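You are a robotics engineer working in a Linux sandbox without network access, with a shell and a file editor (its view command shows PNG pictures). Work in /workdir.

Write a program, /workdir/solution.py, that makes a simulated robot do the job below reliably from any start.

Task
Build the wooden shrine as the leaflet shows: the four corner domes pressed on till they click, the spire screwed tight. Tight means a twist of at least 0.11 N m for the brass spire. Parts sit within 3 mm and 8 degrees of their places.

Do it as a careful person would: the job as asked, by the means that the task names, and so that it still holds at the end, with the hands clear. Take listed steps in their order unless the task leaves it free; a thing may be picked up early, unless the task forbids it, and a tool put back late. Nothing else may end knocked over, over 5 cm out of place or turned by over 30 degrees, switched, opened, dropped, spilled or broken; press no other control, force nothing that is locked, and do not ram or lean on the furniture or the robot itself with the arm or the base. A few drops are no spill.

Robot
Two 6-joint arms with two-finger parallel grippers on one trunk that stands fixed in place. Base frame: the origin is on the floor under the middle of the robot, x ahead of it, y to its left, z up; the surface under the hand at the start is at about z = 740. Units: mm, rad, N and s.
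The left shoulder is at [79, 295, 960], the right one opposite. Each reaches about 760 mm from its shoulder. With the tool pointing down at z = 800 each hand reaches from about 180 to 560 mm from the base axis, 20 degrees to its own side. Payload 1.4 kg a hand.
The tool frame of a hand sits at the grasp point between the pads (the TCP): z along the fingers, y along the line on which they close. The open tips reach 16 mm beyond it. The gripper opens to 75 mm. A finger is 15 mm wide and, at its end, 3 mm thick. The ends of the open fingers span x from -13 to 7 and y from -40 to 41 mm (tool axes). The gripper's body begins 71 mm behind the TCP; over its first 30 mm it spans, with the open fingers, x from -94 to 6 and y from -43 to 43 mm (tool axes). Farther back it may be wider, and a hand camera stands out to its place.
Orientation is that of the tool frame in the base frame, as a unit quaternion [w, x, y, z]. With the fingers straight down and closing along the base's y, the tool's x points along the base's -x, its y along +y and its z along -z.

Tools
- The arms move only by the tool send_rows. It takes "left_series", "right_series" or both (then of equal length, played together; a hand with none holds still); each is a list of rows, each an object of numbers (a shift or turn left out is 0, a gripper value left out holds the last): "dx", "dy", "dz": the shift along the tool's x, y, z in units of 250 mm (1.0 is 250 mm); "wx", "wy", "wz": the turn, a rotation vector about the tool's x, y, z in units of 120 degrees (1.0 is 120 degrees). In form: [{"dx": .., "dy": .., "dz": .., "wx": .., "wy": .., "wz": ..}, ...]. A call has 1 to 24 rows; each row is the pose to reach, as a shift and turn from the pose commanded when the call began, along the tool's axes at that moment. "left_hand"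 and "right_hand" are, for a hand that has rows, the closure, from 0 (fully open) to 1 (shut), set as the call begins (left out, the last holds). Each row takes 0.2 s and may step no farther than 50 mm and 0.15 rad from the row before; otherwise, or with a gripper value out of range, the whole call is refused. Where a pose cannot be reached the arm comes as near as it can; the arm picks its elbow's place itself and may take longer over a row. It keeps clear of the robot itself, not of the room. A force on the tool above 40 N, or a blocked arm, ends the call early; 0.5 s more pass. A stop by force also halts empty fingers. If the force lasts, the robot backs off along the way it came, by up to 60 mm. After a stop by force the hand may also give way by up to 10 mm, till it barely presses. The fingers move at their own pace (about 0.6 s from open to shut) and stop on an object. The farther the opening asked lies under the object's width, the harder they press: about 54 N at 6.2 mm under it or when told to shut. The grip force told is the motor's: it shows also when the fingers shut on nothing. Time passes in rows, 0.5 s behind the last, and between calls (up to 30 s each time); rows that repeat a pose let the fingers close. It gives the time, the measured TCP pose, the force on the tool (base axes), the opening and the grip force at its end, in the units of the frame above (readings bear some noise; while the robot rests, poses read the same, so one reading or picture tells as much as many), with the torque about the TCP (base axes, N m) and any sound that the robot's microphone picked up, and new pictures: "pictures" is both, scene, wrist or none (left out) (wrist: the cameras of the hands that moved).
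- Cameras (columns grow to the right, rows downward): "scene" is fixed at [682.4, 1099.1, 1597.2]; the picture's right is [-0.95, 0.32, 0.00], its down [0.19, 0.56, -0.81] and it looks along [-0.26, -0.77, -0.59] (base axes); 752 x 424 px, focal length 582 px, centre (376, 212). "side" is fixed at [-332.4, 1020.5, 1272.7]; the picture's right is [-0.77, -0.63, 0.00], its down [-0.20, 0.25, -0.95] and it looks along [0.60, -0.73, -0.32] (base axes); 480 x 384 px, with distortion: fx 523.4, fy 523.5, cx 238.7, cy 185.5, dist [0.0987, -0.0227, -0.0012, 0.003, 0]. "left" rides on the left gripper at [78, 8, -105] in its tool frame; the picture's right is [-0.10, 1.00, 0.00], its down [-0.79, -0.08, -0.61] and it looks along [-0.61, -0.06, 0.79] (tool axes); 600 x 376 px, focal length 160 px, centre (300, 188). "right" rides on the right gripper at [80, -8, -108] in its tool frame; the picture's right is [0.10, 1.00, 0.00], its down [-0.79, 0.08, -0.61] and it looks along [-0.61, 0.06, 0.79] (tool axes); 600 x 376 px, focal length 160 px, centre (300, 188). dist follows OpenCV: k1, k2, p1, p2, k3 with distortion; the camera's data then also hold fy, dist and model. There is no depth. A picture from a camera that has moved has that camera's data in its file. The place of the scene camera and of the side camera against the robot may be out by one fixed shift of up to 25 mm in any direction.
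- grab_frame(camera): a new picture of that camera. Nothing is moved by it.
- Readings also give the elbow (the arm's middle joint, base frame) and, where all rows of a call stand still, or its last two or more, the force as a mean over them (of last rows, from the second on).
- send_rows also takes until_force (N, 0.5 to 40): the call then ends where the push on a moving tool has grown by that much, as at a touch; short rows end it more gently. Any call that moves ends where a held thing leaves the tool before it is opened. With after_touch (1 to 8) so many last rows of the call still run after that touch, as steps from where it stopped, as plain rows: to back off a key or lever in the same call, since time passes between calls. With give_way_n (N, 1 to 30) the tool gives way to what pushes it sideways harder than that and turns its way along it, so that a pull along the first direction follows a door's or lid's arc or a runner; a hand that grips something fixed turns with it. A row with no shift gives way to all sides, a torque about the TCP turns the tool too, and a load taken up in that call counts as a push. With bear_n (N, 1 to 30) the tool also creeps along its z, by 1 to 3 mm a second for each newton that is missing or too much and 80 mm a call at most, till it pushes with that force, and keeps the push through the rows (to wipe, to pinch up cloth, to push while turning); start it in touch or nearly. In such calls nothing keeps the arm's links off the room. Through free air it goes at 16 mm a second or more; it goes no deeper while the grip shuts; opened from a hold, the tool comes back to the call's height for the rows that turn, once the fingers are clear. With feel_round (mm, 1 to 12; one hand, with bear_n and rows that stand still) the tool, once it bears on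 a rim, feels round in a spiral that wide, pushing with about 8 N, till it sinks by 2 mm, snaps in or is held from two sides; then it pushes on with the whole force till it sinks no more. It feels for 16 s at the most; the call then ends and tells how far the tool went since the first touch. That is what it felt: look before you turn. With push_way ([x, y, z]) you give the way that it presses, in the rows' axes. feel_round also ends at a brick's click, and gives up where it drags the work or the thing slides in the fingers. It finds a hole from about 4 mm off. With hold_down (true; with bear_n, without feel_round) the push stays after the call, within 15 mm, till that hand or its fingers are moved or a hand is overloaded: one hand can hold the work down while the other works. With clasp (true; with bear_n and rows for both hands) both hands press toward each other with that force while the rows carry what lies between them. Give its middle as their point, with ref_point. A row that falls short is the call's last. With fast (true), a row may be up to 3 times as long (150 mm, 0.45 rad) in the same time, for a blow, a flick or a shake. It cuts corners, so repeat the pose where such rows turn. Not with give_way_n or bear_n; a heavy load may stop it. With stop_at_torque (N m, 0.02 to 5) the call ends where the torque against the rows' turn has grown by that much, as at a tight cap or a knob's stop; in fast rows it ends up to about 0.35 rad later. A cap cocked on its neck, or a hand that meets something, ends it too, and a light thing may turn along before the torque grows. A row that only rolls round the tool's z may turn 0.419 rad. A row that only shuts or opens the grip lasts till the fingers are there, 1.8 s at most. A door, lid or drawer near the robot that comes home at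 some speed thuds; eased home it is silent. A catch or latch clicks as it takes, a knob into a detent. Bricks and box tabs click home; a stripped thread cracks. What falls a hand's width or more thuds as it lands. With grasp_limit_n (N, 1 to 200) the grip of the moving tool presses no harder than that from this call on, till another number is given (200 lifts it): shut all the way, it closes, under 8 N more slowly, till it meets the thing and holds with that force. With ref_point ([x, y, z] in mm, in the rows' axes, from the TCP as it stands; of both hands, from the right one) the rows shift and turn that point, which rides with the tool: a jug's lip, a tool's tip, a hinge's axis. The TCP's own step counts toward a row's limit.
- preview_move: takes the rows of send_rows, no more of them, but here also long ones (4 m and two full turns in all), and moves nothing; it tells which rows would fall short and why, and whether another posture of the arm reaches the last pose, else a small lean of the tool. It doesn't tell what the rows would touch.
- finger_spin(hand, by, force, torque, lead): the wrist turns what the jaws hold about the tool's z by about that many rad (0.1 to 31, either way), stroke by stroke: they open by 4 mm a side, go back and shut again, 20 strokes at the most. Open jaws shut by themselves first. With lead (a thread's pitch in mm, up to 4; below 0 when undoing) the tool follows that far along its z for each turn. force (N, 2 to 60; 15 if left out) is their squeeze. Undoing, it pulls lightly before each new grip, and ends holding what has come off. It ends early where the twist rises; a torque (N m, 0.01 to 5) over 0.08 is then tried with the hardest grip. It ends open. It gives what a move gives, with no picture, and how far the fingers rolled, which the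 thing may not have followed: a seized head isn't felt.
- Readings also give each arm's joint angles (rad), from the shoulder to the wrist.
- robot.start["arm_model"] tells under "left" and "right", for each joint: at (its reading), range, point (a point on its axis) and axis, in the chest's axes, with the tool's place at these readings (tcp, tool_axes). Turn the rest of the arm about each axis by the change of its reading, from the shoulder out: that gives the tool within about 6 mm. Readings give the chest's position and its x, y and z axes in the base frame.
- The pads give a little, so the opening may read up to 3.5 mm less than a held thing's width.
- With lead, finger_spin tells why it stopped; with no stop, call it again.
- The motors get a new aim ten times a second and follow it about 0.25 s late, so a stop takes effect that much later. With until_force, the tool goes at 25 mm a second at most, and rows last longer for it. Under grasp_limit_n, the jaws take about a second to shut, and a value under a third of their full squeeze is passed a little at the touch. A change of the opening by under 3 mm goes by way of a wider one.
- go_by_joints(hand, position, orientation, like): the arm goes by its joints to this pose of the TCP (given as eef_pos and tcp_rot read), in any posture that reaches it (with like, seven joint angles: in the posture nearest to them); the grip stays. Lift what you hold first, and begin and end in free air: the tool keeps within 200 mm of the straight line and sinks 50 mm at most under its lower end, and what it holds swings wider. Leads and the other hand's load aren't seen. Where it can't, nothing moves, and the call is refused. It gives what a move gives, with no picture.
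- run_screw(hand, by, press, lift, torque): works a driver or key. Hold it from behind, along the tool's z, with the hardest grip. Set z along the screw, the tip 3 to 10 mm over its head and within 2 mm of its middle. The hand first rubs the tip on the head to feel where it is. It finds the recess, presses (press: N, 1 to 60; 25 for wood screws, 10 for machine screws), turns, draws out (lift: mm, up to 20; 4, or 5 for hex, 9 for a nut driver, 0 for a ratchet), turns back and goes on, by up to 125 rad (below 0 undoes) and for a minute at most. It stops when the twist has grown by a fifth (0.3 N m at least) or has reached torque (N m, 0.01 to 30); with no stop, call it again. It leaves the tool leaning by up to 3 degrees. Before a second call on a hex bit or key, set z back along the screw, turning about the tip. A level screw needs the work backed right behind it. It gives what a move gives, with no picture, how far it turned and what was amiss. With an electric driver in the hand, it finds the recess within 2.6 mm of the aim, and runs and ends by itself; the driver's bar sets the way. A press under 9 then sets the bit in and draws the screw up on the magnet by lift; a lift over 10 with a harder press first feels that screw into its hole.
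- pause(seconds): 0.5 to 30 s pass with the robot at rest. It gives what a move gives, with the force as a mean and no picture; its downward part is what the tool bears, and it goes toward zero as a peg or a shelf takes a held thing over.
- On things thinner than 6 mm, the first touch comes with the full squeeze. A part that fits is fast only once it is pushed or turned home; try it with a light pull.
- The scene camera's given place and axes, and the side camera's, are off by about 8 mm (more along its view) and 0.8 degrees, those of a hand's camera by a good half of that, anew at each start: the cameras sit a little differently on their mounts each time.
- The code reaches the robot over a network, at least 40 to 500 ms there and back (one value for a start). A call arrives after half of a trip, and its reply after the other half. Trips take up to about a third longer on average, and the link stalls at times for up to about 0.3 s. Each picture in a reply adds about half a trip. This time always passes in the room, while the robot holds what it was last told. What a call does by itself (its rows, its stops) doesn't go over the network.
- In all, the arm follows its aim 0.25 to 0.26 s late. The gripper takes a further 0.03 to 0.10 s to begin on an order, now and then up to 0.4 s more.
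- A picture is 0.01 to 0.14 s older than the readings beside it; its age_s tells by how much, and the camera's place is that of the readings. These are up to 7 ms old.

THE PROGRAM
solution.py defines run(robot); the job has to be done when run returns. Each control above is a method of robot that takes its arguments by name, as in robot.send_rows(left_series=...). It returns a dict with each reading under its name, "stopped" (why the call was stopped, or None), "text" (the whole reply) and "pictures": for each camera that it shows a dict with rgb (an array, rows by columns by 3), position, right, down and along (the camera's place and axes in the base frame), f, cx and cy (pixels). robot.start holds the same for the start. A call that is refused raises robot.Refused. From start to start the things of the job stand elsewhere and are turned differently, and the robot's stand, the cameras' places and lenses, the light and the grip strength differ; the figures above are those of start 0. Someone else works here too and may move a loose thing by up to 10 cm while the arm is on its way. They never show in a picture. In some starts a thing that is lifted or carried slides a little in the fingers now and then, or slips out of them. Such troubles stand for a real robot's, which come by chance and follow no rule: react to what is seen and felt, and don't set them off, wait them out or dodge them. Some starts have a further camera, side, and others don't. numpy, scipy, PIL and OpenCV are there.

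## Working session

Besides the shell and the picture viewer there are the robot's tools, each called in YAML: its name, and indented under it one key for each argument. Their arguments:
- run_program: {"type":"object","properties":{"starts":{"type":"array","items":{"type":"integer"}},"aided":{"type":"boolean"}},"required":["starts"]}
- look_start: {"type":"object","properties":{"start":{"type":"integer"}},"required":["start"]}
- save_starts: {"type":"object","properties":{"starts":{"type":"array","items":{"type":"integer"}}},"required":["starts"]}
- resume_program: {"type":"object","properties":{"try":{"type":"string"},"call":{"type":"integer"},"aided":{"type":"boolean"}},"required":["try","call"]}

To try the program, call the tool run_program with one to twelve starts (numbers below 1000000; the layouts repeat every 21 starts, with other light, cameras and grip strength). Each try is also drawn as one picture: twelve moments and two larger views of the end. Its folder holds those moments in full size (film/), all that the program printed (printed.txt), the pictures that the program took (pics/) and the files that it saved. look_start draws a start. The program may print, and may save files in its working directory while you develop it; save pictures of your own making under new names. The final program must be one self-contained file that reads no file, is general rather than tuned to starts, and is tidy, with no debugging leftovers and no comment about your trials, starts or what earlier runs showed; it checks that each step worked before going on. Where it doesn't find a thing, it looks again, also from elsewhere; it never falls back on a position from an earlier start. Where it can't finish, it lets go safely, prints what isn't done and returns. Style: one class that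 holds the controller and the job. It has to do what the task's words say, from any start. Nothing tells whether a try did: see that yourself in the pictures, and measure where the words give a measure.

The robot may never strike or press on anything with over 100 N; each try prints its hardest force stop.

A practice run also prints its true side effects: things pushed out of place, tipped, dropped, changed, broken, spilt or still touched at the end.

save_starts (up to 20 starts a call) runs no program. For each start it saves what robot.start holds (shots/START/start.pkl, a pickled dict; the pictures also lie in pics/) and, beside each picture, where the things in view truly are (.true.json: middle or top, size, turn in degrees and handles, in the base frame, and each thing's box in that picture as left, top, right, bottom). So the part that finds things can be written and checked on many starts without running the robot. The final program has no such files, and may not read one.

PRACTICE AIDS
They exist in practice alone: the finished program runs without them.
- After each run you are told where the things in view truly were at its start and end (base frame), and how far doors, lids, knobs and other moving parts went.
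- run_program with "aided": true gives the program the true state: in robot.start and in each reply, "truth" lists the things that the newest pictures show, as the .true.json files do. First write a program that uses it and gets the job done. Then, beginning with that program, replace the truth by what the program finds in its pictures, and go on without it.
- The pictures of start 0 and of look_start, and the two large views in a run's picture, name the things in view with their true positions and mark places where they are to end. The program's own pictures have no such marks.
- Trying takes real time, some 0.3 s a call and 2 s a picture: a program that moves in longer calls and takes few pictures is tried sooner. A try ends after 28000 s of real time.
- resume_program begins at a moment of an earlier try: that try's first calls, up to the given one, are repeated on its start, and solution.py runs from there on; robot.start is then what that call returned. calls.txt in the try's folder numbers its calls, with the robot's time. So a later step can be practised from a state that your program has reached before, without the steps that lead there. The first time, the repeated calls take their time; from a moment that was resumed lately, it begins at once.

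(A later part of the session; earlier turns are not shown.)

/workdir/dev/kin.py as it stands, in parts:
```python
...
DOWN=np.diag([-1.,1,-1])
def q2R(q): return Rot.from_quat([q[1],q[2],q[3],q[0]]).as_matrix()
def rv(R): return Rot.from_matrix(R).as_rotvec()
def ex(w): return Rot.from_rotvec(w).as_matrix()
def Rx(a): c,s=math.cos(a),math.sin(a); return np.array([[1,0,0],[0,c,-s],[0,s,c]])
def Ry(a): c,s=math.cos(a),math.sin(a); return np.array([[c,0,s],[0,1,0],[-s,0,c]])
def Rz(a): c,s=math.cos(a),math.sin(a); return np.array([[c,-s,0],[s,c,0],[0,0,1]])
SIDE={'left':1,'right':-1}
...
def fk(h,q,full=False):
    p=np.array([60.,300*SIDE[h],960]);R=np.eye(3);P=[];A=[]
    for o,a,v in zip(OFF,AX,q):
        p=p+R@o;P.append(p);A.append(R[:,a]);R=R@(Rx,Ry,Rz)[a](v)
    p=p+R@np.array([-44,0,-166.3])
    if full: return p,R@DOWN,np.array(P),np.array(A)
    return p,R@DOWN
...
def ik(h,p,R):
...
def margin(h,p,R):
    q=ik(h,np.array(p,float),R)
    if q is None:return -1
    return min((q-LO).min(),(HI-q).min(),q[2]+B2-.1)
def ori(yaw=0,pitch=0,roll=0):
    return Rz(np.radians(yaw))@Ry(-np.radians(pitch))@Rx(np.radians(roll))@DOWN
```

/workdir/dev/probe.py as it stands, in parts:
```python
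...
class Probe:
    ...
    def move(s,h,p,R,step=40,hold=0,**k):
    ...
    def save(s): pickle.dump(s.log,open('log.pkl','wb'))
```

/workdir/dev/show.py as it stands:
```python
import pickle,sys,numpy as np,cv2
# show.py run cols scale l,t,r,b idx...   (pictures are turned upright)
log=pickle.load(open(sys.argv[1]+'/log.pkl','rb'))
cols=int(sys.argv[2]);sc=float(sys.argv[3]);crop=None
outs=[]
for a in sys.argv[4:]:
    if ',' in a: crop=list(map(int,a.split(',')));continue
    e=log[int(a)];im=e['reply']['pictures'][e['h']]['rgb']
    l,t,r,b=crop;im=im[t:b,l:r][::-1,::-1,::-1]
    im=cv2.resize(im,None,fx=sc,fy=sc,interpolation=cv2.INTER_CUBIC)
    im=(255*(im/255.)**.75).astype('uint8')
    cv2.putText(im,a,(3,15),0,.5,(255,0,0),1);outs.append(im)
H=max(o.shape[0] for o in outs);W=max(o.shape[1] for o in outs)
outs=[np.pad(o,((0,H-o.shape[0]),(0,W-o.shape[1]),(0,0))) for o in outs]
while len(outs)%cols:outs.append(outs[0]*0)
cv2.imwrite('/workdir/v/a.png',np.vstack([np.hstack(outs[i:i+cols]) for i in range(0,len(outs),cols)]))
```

View /workdir/v/a.png

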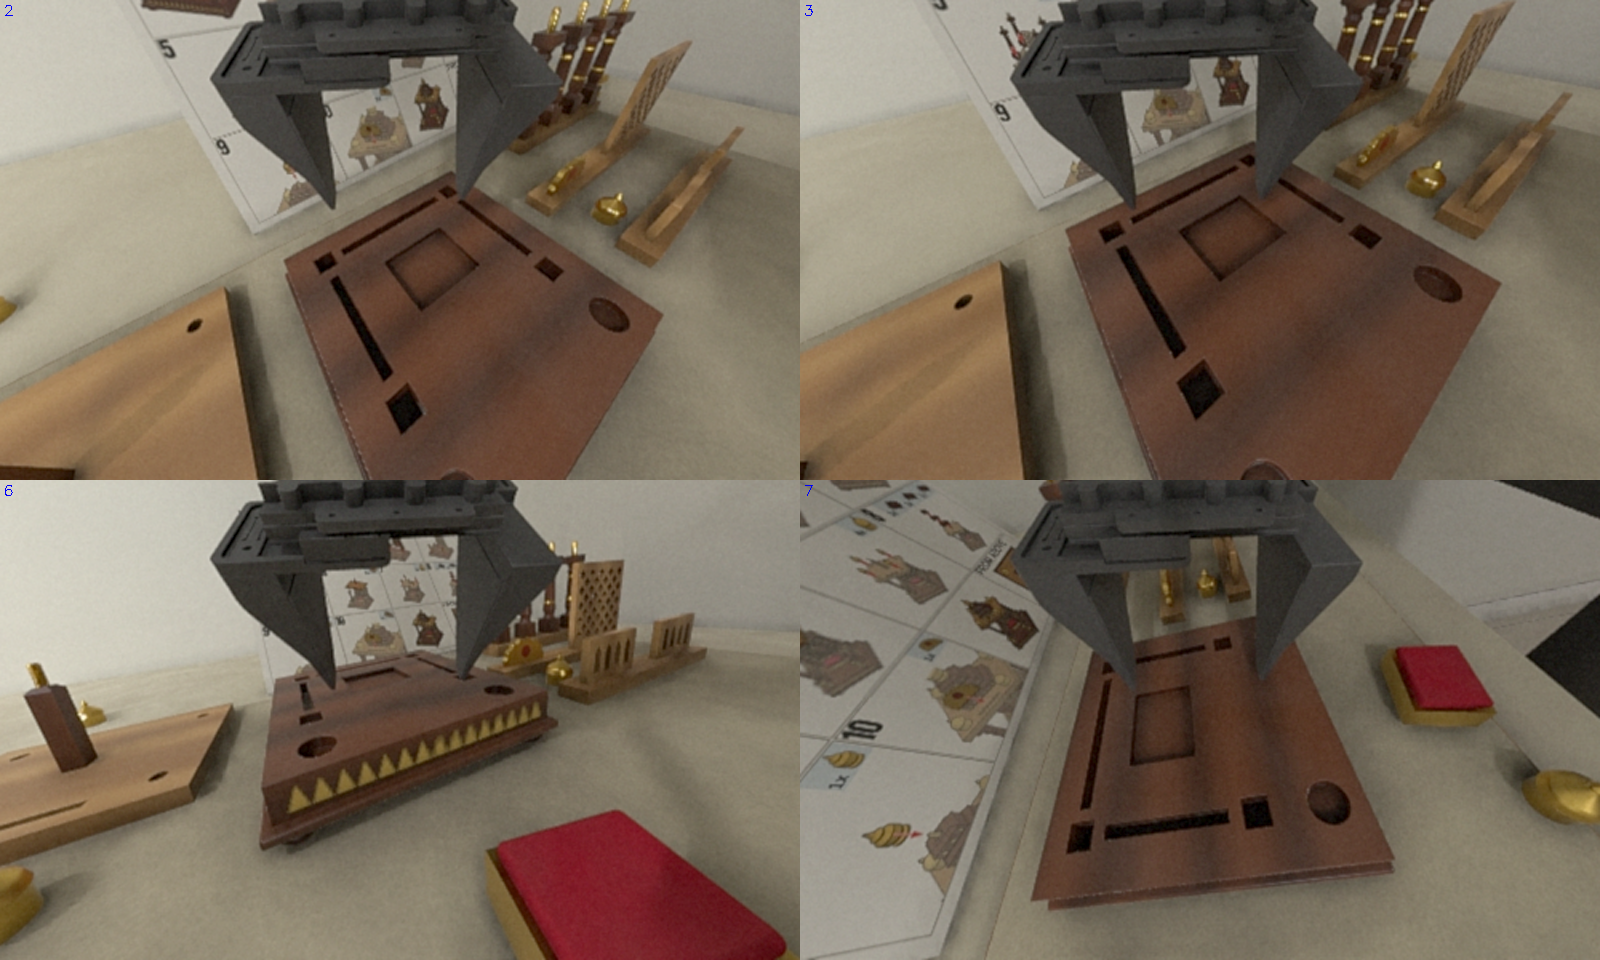

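```bash
cd /workdir; python3 dev/show.py runs/006_start0 2 1.8 80,0,520,260 10 13 17 21 26 30; cp v/a.png v/b.png;  python3 dev/show.py runs/006_start0 2 1.8 80,0,520,260 31 34 37 40 41 46
```

```text
(no output)
```

View /workdir/v/b.png

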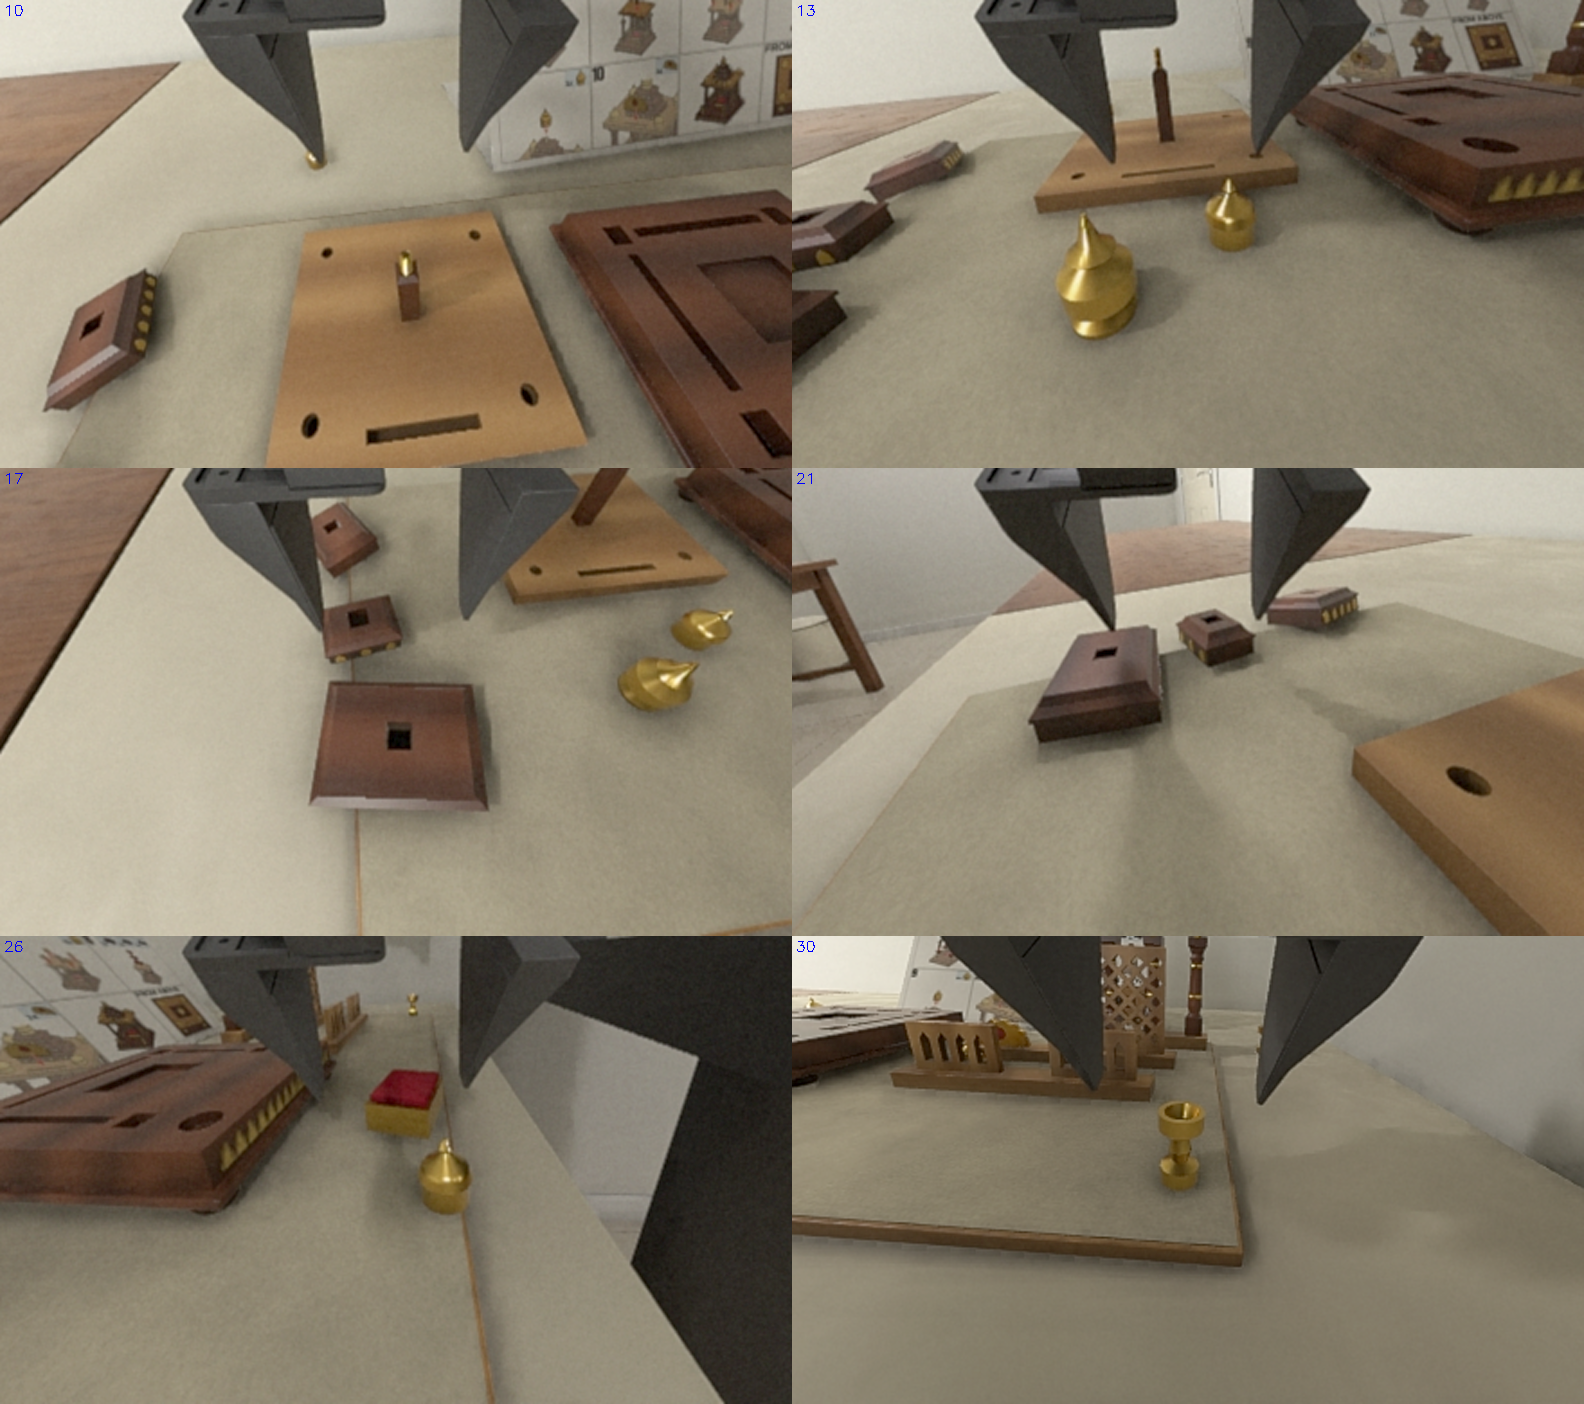

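View /workdir/v/a.png

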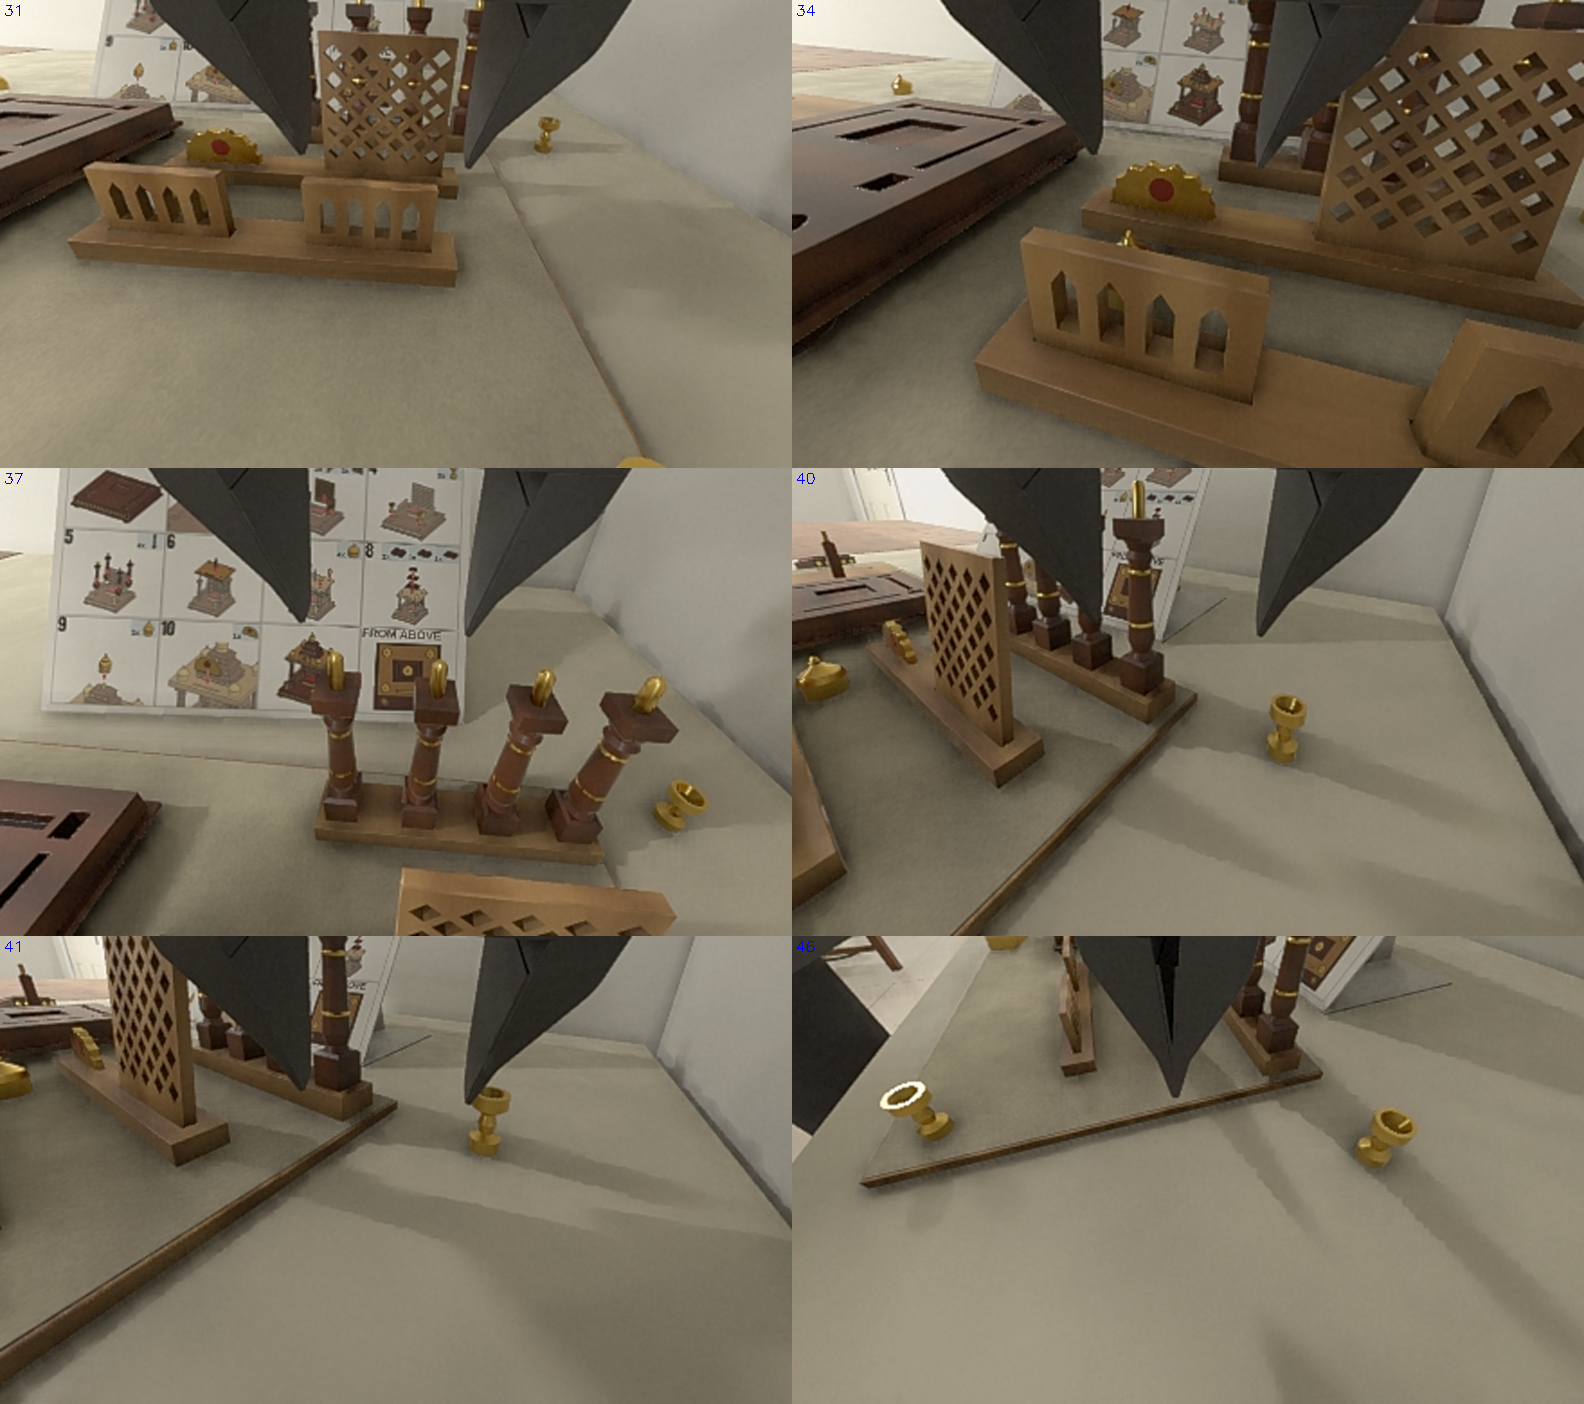

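```bash
cd /workdir; cat > dev/boot.py <<'E'
from probe import *
from scipy.optimize import least_squares
import cv2
log=pickle.load(open('../runs/006_start0/log.pkl','rb'))
A=lambda x,y:(550-x/1.6,300-y/1.6);B=lambda x,y:(520-x/1.8,260-y/1.8)
obs={2:dict(cBL=A(285,261),cBR=A(451,171),cFR=A(663,315),sBL=A(325,263),sBR=A(448,192),sFR=A(549,269),sFL=A(404,407),lFR=A(609,315),rBR=A(226,288),hBR=A(194,325)),
3:dict(cBL=A(265,230),cFR=A(701,283),sBL=A(312,232),sBR=A(445,161),sFR=A(565,236),sFL=A(400,390),lFR=A(638,284),rBR=A(203,262),hBR=A(163,301)),
7:dict(cBL=A(231,419),cFL=A(593,379),sBL=A(279,358),sFL=A(457,332),sFR=A(421,163),lFL=A(528,322)),
6:dict(cFL=A(265,302),cFR=A(546,205),cBL=A(276,198),lFL=A(317,266),lFR=A(498,209),sFL=A(310,237),rBR=A(231,224),rFR=A(190,304),hFR=A(158,295),hBR=A(202,234)),
10:dict(rBL=B(305,233),rBR=B(491,211),rFR=B(587,441),hBL=B(326,252),hBR=B(474,235),hFR=B(529,394),hFL=B(310,425),cBL=B(567,213),sBL=B(619,236))}
def pt(n,g):
    sy=1 if n[2]=='L' else -1;b=n[1]=='B'
    if n[0]=='c':return [479+(g[0] if b else -g[0]),40+sy*g[1],783]
    if n[0]=='s':return [479+(g[2] if b else g[3]),40+sy*g[4],783]
    if n[0]=='l':return [479+g[5],40+sy*g[6],783]
    if n[0]=='r':return [520+(67 if b else -67),245+sy*78,749+g[7]]
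    if n[0]=='h':return [520+g[8]+(g[2]-g[3])/2*(1 if b else -1),245+sy*g[4],749+g[7]]
def cam(i,x):
    p=log[i]['reply']['pictures']['left'];return p['position']+x[:3],ex(x[3:])@np.c_[p['right'],p['down'],p['along']]
def res(x):
    r=[]
    for k,(i,o) in enumerate(obs.items()):
        c,R=cam(i,x[10+6*k:16+6*k])
        for n,uv in o.items():
            q=R.T@(np.array(pt(n,x))-c);r+=list(q[:2]/q[2]*x[9]+[300,188]-uv)
    return np.array(r)
x=least_squares(res,np.r_[85,83,65,-30,62,-60,60,12,0,160,np.zeros(30)],loss='soft_l1').x
print(x[:10],np.std(res(x)))
for k,i in enumerate(obs):
    e=x[10+6*k:16+6*k];Rt=q2R(log[i]['reply']['left_tcp_rot']);print(i,e[:3],np.degrees(e[3:]),Rt.T@e[:3],Rt.T@np.degrees(e[3:]))
outs=[]
for k,i,cx,cy,z in((1,3,479,40,783),(2,7,479,40,783),(4,10,520,245,749+x[7])):
    c,R=cam(i,x[10+6*k:16+6*k]);S=3
    u,v=np.meshgrid(np.arange(-300,300)/S,np.arange(-300,300)/S)
    q=(np.stack([cx-v,cy-u,0*u+z],-1)-c)@R
    o=cv2.remap(log[i]['reply']['pictures']['left']['rgb'],(q[...,0]/q[...,2]*x[9]+299.5).astype('f'),(q[...,1]/q[...,2]*x[9]+187.5).astype('f'),cv2.INTER_CUBIC)
    o=(255*(o/255.)**.7).astype('uint8');o[::30,::30]=(0,255,255);outs.append(o)
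cv2.imwrite('../v/a.png',np.hstack(outs)[...,::-1])
E
cd dev; python3 boot.py
```

```text
[ 83.89  80.63  63.12 -32.34  57.61 -67.18  57.78  12.51   0.46 162.9 ] 0.5554748161454317
2 [-12.77   5.31  12.12] [ 3.37 -0.19  0.09] [ 10.22  -1.69 -15.19] [-2.95  1.5   0.67]
3 [-10.17   5.33  12.16] [ 3.49  0.38 -0.11] [  8.15  -0.43 -14.6 ] [-2.73  2.07  0.8 ]
7 [-3.95 11.12 14.15] [ 3.18 -1.55 -0.14] [  9.78  -0.67 -15.6 ] [-1.55  3.04  0.93]
6 [-14.02   9.02   1.03] [3.36 0.46 0.32] [ 11.88   3.73 -11.13] [-2.52  1.58  1.67]
10 [-13.76  -2.19  11.26] [ 1.75  1.17 -0.3 ] [ 10.28  -2.06 -14.52] [-1.62  1.15  0.76]
```

View /workdir/v/a.png

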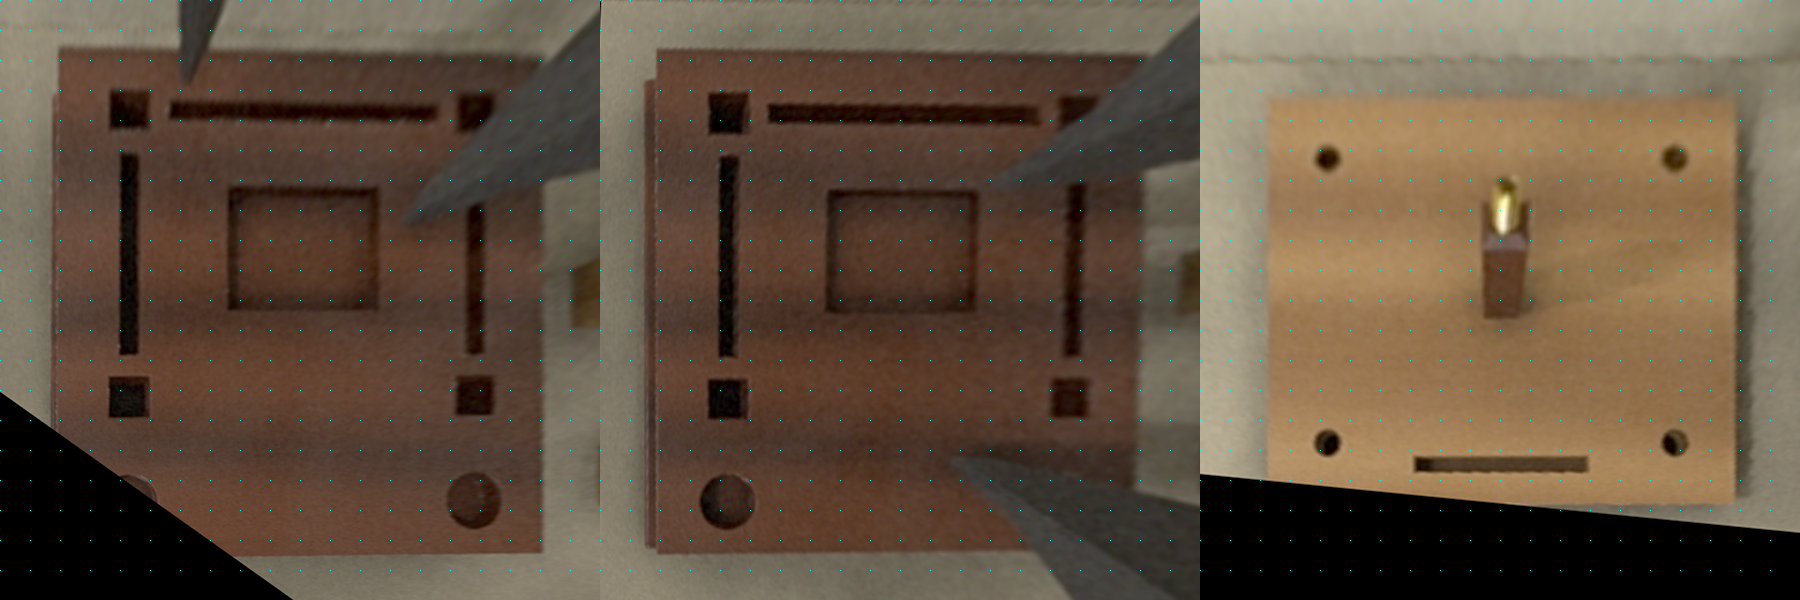

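```bash
cd /workdir; cat > dev/geo.py <<'E'
from kin import *
import cv2
from types import SimpleNamespace as Rec
def unit(v): return v/np.maximum(np.linalg.norm(v,axis=-1,keepdims=True),1e-9)
def pose(p=(0,0,0),R=np.eye(3)):
    T=np.eye(4);T[:3,:3]=R;T[:3,3]=p;return T
def inv(T): return pose(-T[:3,:3].T@T[:3,3],T[:3,:3].T)
def app(T,P): return P@T[:3,:3].T+T[:3,3]
def rect(z,a,b,x=0,y=0): return np.array([[x+a,y+b,z],[x-a,y+b,z],[x-a,y-b,z],[x+a,y-b,z]],float)
def circle(z,r,x=0,y=0,n=20):
    t=np.arange(n)*2*np.pi/n;r=r*1.004
    return np.c_[x+r*np.cos(t),y+r*np.sin(t),np.full(n,z)]
def stack(mat,*rings): return [(mat,a,b) for a,b in zip(rings,rings[1:]) if np.linalg.norm(a.mean(0)-b.mean(0))>.01]
def box(mat,z0,z1,a,b,x=0,y=0): return stack(mat,rect(z0,a,b,x,y),rect(z1,a,b,x,y))
def lathe(mat,prof,x=0,y=0): return stack(mat,*[circle(z,r,x,y) for z,r in prof])
GROUND,DARK,LIGHT,BRASS,RED,HAND,HOLE=range(7)
def shape(solids,holes=(),gap=2.5):
    rows=[];bodies=[]
    def edge(a,b,n1,n2,mat,k):
        L=np.linalg.norm(b-a)
        if L<.8:return
        n=max(1,int(L/gap+.37))
        for t in (np.arange(n)+.5)/n: rows.append(np.r_[a+(b-a)*t,(b-a)/L,n1,n2,mat,k,L/n])
    for k,(mat,a,b) in enumerate(solids):
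        c=np.r_[a,b].mean(0);a2=np.roll(a,-1,0);b2=np.roll(b,-1,0)
        N=unit(np.cross(b2-a,b-a2));N*=np.sign(((a-c)*N).sum(1))[:,None]
        up=unit(np.cross(a[1]-a[0],a[2]-a[1]));up*=np.sign(up@(c-a[0]))
        bodies.append((np.r_[np.c_[N,(N*a).sum(1)],[np.r_[-up,-up@a[0]],np.r_[up,up@b[0]]]],c,np.linalg.norm(np.r_[a,b]-c,axis=1).max(),mat,np.r_[a,b]))
        for i in range(len(a)):
            edge(a[i],a2[i],N[i],-up,mat,k);edge(b[i],b2[i],N[i],up,mat,k);edge(a[i],b[i],N[i],N[i-1],mat,k)
    for k,ring in enumerate(holes):
        for a,b in zip(ring,np.roll(ring,-1,0)):
            edge(a,b,np.array([0,0,1.]),unit(np.cross(b-a,[0,0,1.])),HOLE,-1-k)
    E=np.array(rows);m=max(len(b[0]) for b in bodies)
    planes=np.array([np.r_[b[0],np.repeat(b[0][:1],m-len(b[0]),0)] for b in bodies])
    V=np.concatenate([b[4] for b in bodies]);c=(V.min(0)+V.max(0))/2
    return Rec(P=E[:,:3],T=E[:,3:6],N1=E[:,6:9],N2=E[:,9:12],mat=E[:,12].astype(int),k=E[:,13].astype(int),len=E[:,14],planes=planes,
        centres=np.array([b[1] for b in bodies]),radii=np.array([b[2] for b in bodies]),mats=np.array([b[3] for b in bodies]),hulls=[b[4] for b in bodies],centre=c,radius=np.linalg.norm(V-c,axis=1).max())
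def cast(S,o,D):
    """distance along unit rays D from o to shape S, and the material met"""
    t=np.full(len(D),np.inf);mat=np.zeros(len(D),int)
    C=S.centres-o;al=D@C.T
    i,k=np.nonzero(((C*C).sum(1)-al*al<S.radii**2)&(al>-S.radii))
    if not len(i):return t,mat
    pl=S.planes[k];den=np.einsum('nmi,ni->nm',pl[...,:3],D[i]);den[np.abs(den)<1e-9]=1e-9
    s=(S.planes[...,3]-S.planes[...,:3]@o)[k]/den
    t0=np.where(den<0,s,-np.inf).max(1);t1=np.where(den>0,s,np.inf).min(1)
    ok=np.nonzero((t0<t1)&(t0>0))[0];ok=ok[np.argsort(-t0[ok])]
    t[i[ok]]=t0[ok];mat[i[ok]]=S.mats[k[ok]]
    return t,mat
def project(Q,K):
    x=Q[...,:2]/Q[...,2:];r2=(x*x).sum(-1,keepdims=True)
    return x*(1+K[3]*r2)*K[0]+K[1:3]
def outline(S,T,others,K,size,pad=1.5):
    """visible edge samples of shape S at pose T (camera frame). others: list of (shape,T)"""
    o=inv(T)[:3,3];v=unit(S.P-o)
    a=(v*S.N1).sum(1);b=(v*S.N2).sum(1);hole=S.mat==HOLE
    i=np.nonzero(np.where(hole,a<-.2,a*b<0))[0]
    Q=app(T,S.P[i]);ok=Q[:,2]>20;i=i[ok];Q=Q[ok];uv=project(Q,K)
    ok=(uv>3).all(1)&(uv<np.array(size)-4).all(1);i=i[ok];Q=Q[ok];uv=uv[ok]
    n3=unit(np.cross(v[i],S.T[i]));out=np.where(hole[i,None],S.N2[i],S.N1[i]+S.N2[i])
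    n3=(n3*np.sign((n3*out).sum(1))[:,None])@T[:3,:3].T
    n=unit(n3[:,:2]);d=np.linalg.norm(Q,axis=1);hole=hole[i]
    ray=lambda s:unit(np.c_[Q[:,:2]/Q[:,2:]+n*s/K[0],np.ones(len(Q))])
    D=np.r_[ray(.1),ray(pad),ray(-pad)]
    t,mat=cast(S,o,D@T[:3,:3]);own=t.reshape(3,-1).copy();t2=np.full(len(D),np.inf)
    for S2,T2 in others:
        tt,mm=cast(S2,inv(T2)[:3,3],D@T2[:3,:3]);mat=np.where(tt<t,mm,mat);t=np.minimum(t,tt);t2=np.minimum(t2,tt)
    ok=(own[0]>d+np.where(hole,-2,1.0))&(t2.reshape(3,-1).min(0)>d-6)&(t2.reshape(3,-1)[0]>d-1)&(hole|(own[1]>d))
    Tc=S.T[i]@T[:3,:3].T;plen=np.linalg.norm(project(Q+Tc*S.len[i,None],K)-uv,axis=1)
    return Rec(i=i[ok],Q=Q[ok],uv=uv[ok],n=n[ok],mat=S.mat[i][ok],behind=mat.reshape(3,-1)[1][ok],plen=plen[ok])
def profiles(img,E,r,step=.5):
    s=np.arange(-r,r+.01,step);tg=E.n[:,::-1]*[1,-1];acc=0
    for k in(-.8,0,.8):
        X=(E.uv[:,None]+s[None,:,None]*E.n[:,None]+k*tg[:,None]).astype('f')
        acc=acc+cv2.remap(img,X[...,0],X[...,1],cv2.INTER_CUBIC,borderMode=cv2.BORDER_REPLICATE)
    return s,acc/3
def draw(rgb,Es,sc=3,crop=None,flip=True):
    im=cv2.resize((255*(rgb/255.)**.75).astype('uint8')[...,::-1],None,fx=sc,fy=sc,interpolation=cv2.INTER_CUBIC)
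    for E in Es:
        for j,(u,v) in enumerate(E.uv):
            c=(0,255,0) if not hasattr(E,'w') or E.w[j]>.05 else (255,0,255)
            cv2.circle(im,(int(((u+.5)*sc-.5)*16),int(((v+.5)*sc-.5)*16)),14,c,-1,cv2.LINE_AA,4)
    if crop is not None:l,t,r,b=[max(0,int(c*sc)) for c in crop];im=im[t:b,l:r]
    return np.ascontiguousarray(im[::-1,::-1]) if flip else im
def sheet(outs,cols,path='/workdir/v/a.png'):
    H=max(o.shape[0] for o in outs);W=max(o.shape[1] for o in outs)
    outs=[np.pad(o,((0,H-o.shape[0]),(0,W-o.shape[1]),(0,0))) for o in outs]
    while len(outs)%cols:outs.append(outs[0]*0)
    cv2.imwrite(path,np.vstack([np.hstack(outs[i:i+cols]) for i in range(0,len(outs),cols)]))
E
cat > solution.py <<'E'
import sys; sys.path.insert(0,'/workdir/dev')
from probe import *
def run(robot):
    P=Probe(robot)
    tr={t['name']:t for t in robot.start['truth']}
    pl=np.array(tr['shrine plinth']['centre']);rf=np.array(tr['shrine roof']['centre'])
    rng=np.random.default_rng(int(pl[0]+pl[1]+1000))
    try:
        for h in SIDE:
            o='left' if h=='right' else 'right'
            P.move(o,[230,480*SIDE[o],1000],ori(30*SIDE[o],5))
            n=0;ps=[]
            while len(ps)<45:
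                c=pl+[20,0,0]
                p=np.r_[c[:2]+rng.uniform([-150,-70],[70,(250 if h=='left' else 90)]),rng.uniform(835,980)]
                if p[1]>pl[1]+100 and p[2]<885:continue
                if p[1]<pl[1]-20 and p[2]<880:continue
                a=np.arctan2(p[1]-300*SIDE[h],p[0]-60)
                R=Rz(a)@Ry(-rng.uniform(0,.7))@Rx(rng.uniform(-.4,.4))@Rz(rng.uniform(-1.7,1.7))@DOWN
                if margin(h,p,R)<.08:continue
                cam=p+R@[80,0,-108];al=R@[-.61,0,.79];d=pl-cam
                if d@al/np.linalg.norm(d)<.7 or d@(R@[-.79,0,-.61])>10:continue
                ps.append((p,R))
            while ps:
                q0=ik(h,*P.cmd[h]);k=int(np.argmin([np.abs(ik(h,*x)-q0).max() for x in ps]));p,R=ps.pop(k)
                q1=ik(h,p,R)
                for n in range(2,60):
                    L=[fk(h,q0+(q1-q0)*i/n) for i in range(n+1)]
                    if all(np.linalg.norm(a[0]-b[0])<40 and np.linalg.norm(rv(a[1].T@b[1]))<.14 for a,b in zip(L,L[1:])):break
                L=L[1:]+L[-1:]*2
                while len(L)>24:P.rows(h,L[:20]);L=L[20:]
                P.rows(h,L,tag='cal',pic='wrist')
            p,R=P.cmd[h];P.move(h,[p[0]-30,p[1],max(p[2],930)],R)
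            P.move(h,[330,230*SIDE[h],980],ori(-20*SIDE[h],15))
        P.move('left',[330,120,960],ori(0,0))
        P.move('right',[330,-20,1020],ori(90,45),tag='hand',pic='wrist',hold=1)
        P.move('left',[330,120,960],ori(-90,0))
        P.move('right',[330,-40,1020],ori(90,50),tag='hand',pic='wrist',hold=1)
    finally: P.save()
E
```

```text
(no output)
```

run_program:
  starts: [0,1,12]
  aided: true

```text
start 0: the program ran to its end; ended at 188 s after 100 calls; force stops 0; side effects: none; picture: runs/007_start0/film.png
truly, at the start (base frame, mm): shrine plinth middle [479.0, 40.0, 766.0], turned -90.0 degrees; red shrine seat middle [318.0, 36.0, 762.0], turned -103.0 degrees; fretted back screen middle [495.0, -260.0, 808.0], turned -90.0 degrees; side railing middle [420.0, -151.0, 776.0], turned -90.0 degrees; small shrine lamp middle [597.0, -429.0, 758.0], turned -32.0 degrees; side railing middle [420.0, -259.0, 776.0], turned -90.0 degrees; small shrine lamp middle [326.0, -333.0, 767.0], turned 8.0 degrees; shrine pillar middle [575.0, -177.0, 827.0], turned -90.0 degrees; shrine pillar middle [575.0, -229.0, 827.0], turned -90.0 degrees; shrine pillar middle [575.0, -281.0, 827.0], turned -90.0 degrees; shrine pillar middle [575.0, -333.0, 827.0], turned -90.0 degrees; shrine roof middle [520.0, 245.0, 791.0], turned -90.0 degrees; large tower tier middle [374.0, 415.0, 759.0], turned -98.0 degrees; middle tower tier middle [533.0, 448.0, 757.0], turned 25.0 degrees; small tower tier middle [443.0, 432.0, 759.0], turned 99.0 degrees; brass arch crest middle [495.0, -135.0, 772.0], turned -90.0 degrees
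truly, at the end (base frame, mm): shrine plinth middle [479.0, 40.0, 766.0], turned -90.0 degrees; red shrine seat middle [318.0, 36.0, 762.0], turned -103.0 degrees; fretted back screen middle [495.0, -260.0, 808.0], turned -90.0 degrees; side railing middle [420.0, -151.0, 776.0], turned -90.0 degrees; small shrine lamp middle [597.0, -429.0, 758.0], turned -32.0 degrees; side railing middle [420.0, -259.0, 776.0], turned -90.0 degrees; small shrine lamp middle [326.0, -333.0, 767.0], turned 8.0 degrees; shrine pillar middle [575.0, -177.0, 827.0], turned -90.0 degrees; shrine pillar middle [575.0, -229.0, 827.0], turned -90.0 degrees; shrine pillar middle [575.0, -281.0, 827.0], turned -90.0 degrees; shrine pillar middle [575.0, -333.0, 827.0], turned -90.0 degrees; shrine roof middle [520.0, 245.0, 791.0], turned -90.0 degrees; large tower tier middle [374.0, 415.0, 759.0], turned -98.0 degrees; middle tower tier middle [533.0, 448.0, 757.0], turned 25.0 degrees; small tower tier middle [443.0, 432.0, 759.0], turned 99.0 degrees; brass arch crest middle [495.0, -135.0, 772.0], turned -90.0 degrees

start 1: the program ran to its end; ended at 230 s after 100 calls; force stops 0; side effects: none; picture: runs/007_start1/film.png
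truly, at the start (base frame, mm): shrine plinth middle [479.0, -110.0, 766.0], turned -90.0 degrees; red shrine seat middle [256.0, -344.0, 753.0], turned 85.0 degrees; fretted back screen middle [495.0, -410.0, 808.0], turned -90.0 degrees; side railing middle [420.0, -301.0, 776.0], turned -90.0 degrees; small shrine lamp middle [433.0, -229.0, 767.0], turned 169.0 degrees; side railing middle [420.0, -409.0, 776.0], turned -90.0 degrees; small shrine lamp middle [650.0, -473.0, 758.0], turned -6.0 degrees; shrine pillar middle [575.0, -327.0, 827.0], turned -90.0 degrees; shrine pillar middle [575.0, -379.0, 827.0], turned -90.0 degrees; shrine pillar middle [575.0, -431.0, 827.0], turned -90.0 degrees; shrine pillar middle [575.0, -483.0, 827.0], turned -90.0 degrees; shrine roof middle [520.0, 95.0, 791.0], turned -90.0 degrees; large tower tier middle [326.0, 247.0, 759.0], turned 28.0 degrees; middle tower tier middle [390.0, 79.0, 759.0], turned -84.0 degrees; small tower tier middle [453.0, 236.0, 759.0], turned 163.0 degrees; brass arch crest middle [495.0, -285.0, 772.0], turned -90.0 degrees
truly, at the end (base frame, mm): shrine plinth middle [479.0, -110.0, 766.0], turned -90.0 degrees; red shrine seat middle [256.0, -344.0, 753.0], turned 85.0 degrees; fretted back screen middle [495.0, -410.0, 808.0], turned -90.0 degrees; side railing middle [420.0, -301.0, 776.0], turned -90.0 degrees; small shrine lamp middle [433.0, -229.0, 767.0], turned 169.0 degrees; side railing middle [420.0, -409.0, 776.0], turned -90.0 degrees; small shrine lamp middle [650.0, -473.0, 758.0], turned -6.0 degrees; shrine pillar middle [575.0, -327.0, 827.0], turned -90.0 degrees; shrine pillar middle [575.0, -379.0, 827.0], turned -90.0 degrees; shrine pillar middle [575.0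, -431.0, 827.0], turned -90.0 degrees; shrine pillar middle [575.0, -483.0, 827.0], turned -90.0 degrees; shrine roof middle [520.0, 95.0, 791.0], turned -90.0 degrees; large tower tier middle [326.0, 247.0, 759.0], turned 28.0 degrees; middle tower tier middle [390.0, 79.0, 759.0], turned -84.0 degrees; small tower tier middle [453.0, 236.0, 759.0], turned 163.0 degrees; brass arch crest middle [495.0, -285.0, 772.0], turned -90.0 degrees

start 12: the program ran to its end; ended at 193 s after 100 calls; force stops 0; side effects: none; picture: runs/007_start12/film.png
truly, at the start (base frame, mm): shrine plinth middle [429.0, -160.0, 766.0], turned -90.0 degrees; red shrine seat middle [292.0, -191.0, 762.0], turned -176.0 degrees; fretted back screen middle [445.0, -460.0, 808.0], turned -90.0 degrees; side railing middle [370.0, -351.0, 776.0], turned -90.0 degrees; small shrine lamp middle [406.0, -571.0, 758.0], turned -19.0 degrees; side railing middle [370.0, -459.0, 776.0], turned -90.0 degrees; small shrine lamp middle [305.0, -534.0, 767.0], turned 119.0 degrees; shrine pillar middle [525.0, -377.0, 827.0], turned -90.0 degrees; shrine pillar middle [525.0, -429.0, 827.0], turned -90.0 degrees; shrine pillar middle [525.0, -481.0, 827.0], turned -90.0 degrees; shrine pillar middle [525.0, -533.0, 827.0], turned -90.0 degrees; shrine roof middle [470.0, 45.0, 791.0], turned -90.0 degrees; large tower tier middle [453.0, 270.0, 755.0], turned 151.0 degrees; middle tower tier middle [245.0, 189.0, 759.0], turned -74.0 degrees; small tower tier middle [351.0, 166.0, 759.0], turned -126.0 degrees; brass arch crest middle [445.0, -335.0, 772.0], turned -90.0 degrees
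truly, at the end (base frame, mm): shrine plinth middle [429.0, -160.0, 766.0], turned -90.0 degrees; red shrine seat middle [292.0, -191.0, 762.0], turned -176.0 degrees; fretted back screen middle [445.0, -460.0, 808.0], turned -90.0 degrees; side railing middle [370.0, -351.0, 776.0], turned -90.0 degrees; small shrine lamp middle [406.0, -571.0, 758.0], turned -19.0 degrees; side railing middle [370.0, -459.0, 776.0], turned -90.0 degrees; small shrine lamp middle [305.0, -534.0, 767.0], turned 119.0 degrees; shrine pillar middle [525.0, -377.0, 827.0], turned -90.0 degrees; shrine pillar middle [525.0, -429.0, 827.0], turned -90.0 degrees; shrine pillar middle [525.0, -481.0, 827.0], turned -90.0 degrees; shrine pillar middle [525.0, -533.0, 827.0], turned -90.0 degrees; shrine roof middle [470.0, 45.0, 791.0], turned -90.0 degrees; large tower tier middle [453.0, 270.0, 755.0], turned 151.0 degrees; middle tower tier middle [245.0, 189.0, 759.0], turned -74.0 degrees; small tower tier middle [351.0, 166.0, 759.0], turned -126.0 degrees; brass arch crest middle [445.0, -335.0, 772.0], turned -90.0 degrees
```

```bash
ls -la --time-style=full-iso /workdir/runs/*/log.pkl
```

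```text
-rw-r--r-- 1 agent agent 11071453 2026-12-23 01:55:34.328428513 +0000 /workdir/runs/005_start0/log.pkl
-rw-r--r-- 1 agent agent 30160768 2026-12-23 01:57:40.132422864 +0000 /workdir/runs/006_start0/log.pkl
-rw-r--r-- 1 agent agent 65633008 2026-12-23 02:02:55.388408706 +0000 /workdir/runs/007_start0/log.pkl
-rw-r--r-- 1 agent agent 65627306 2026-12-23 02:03:25.756407342 +0000 /workdir/runs/007_start1/log.pkl
-rw-r--r-- 1 agent agent 65627607 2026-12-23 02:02:57.992408589 +0000 /workdir/runs/007_start12/log.pkl
```

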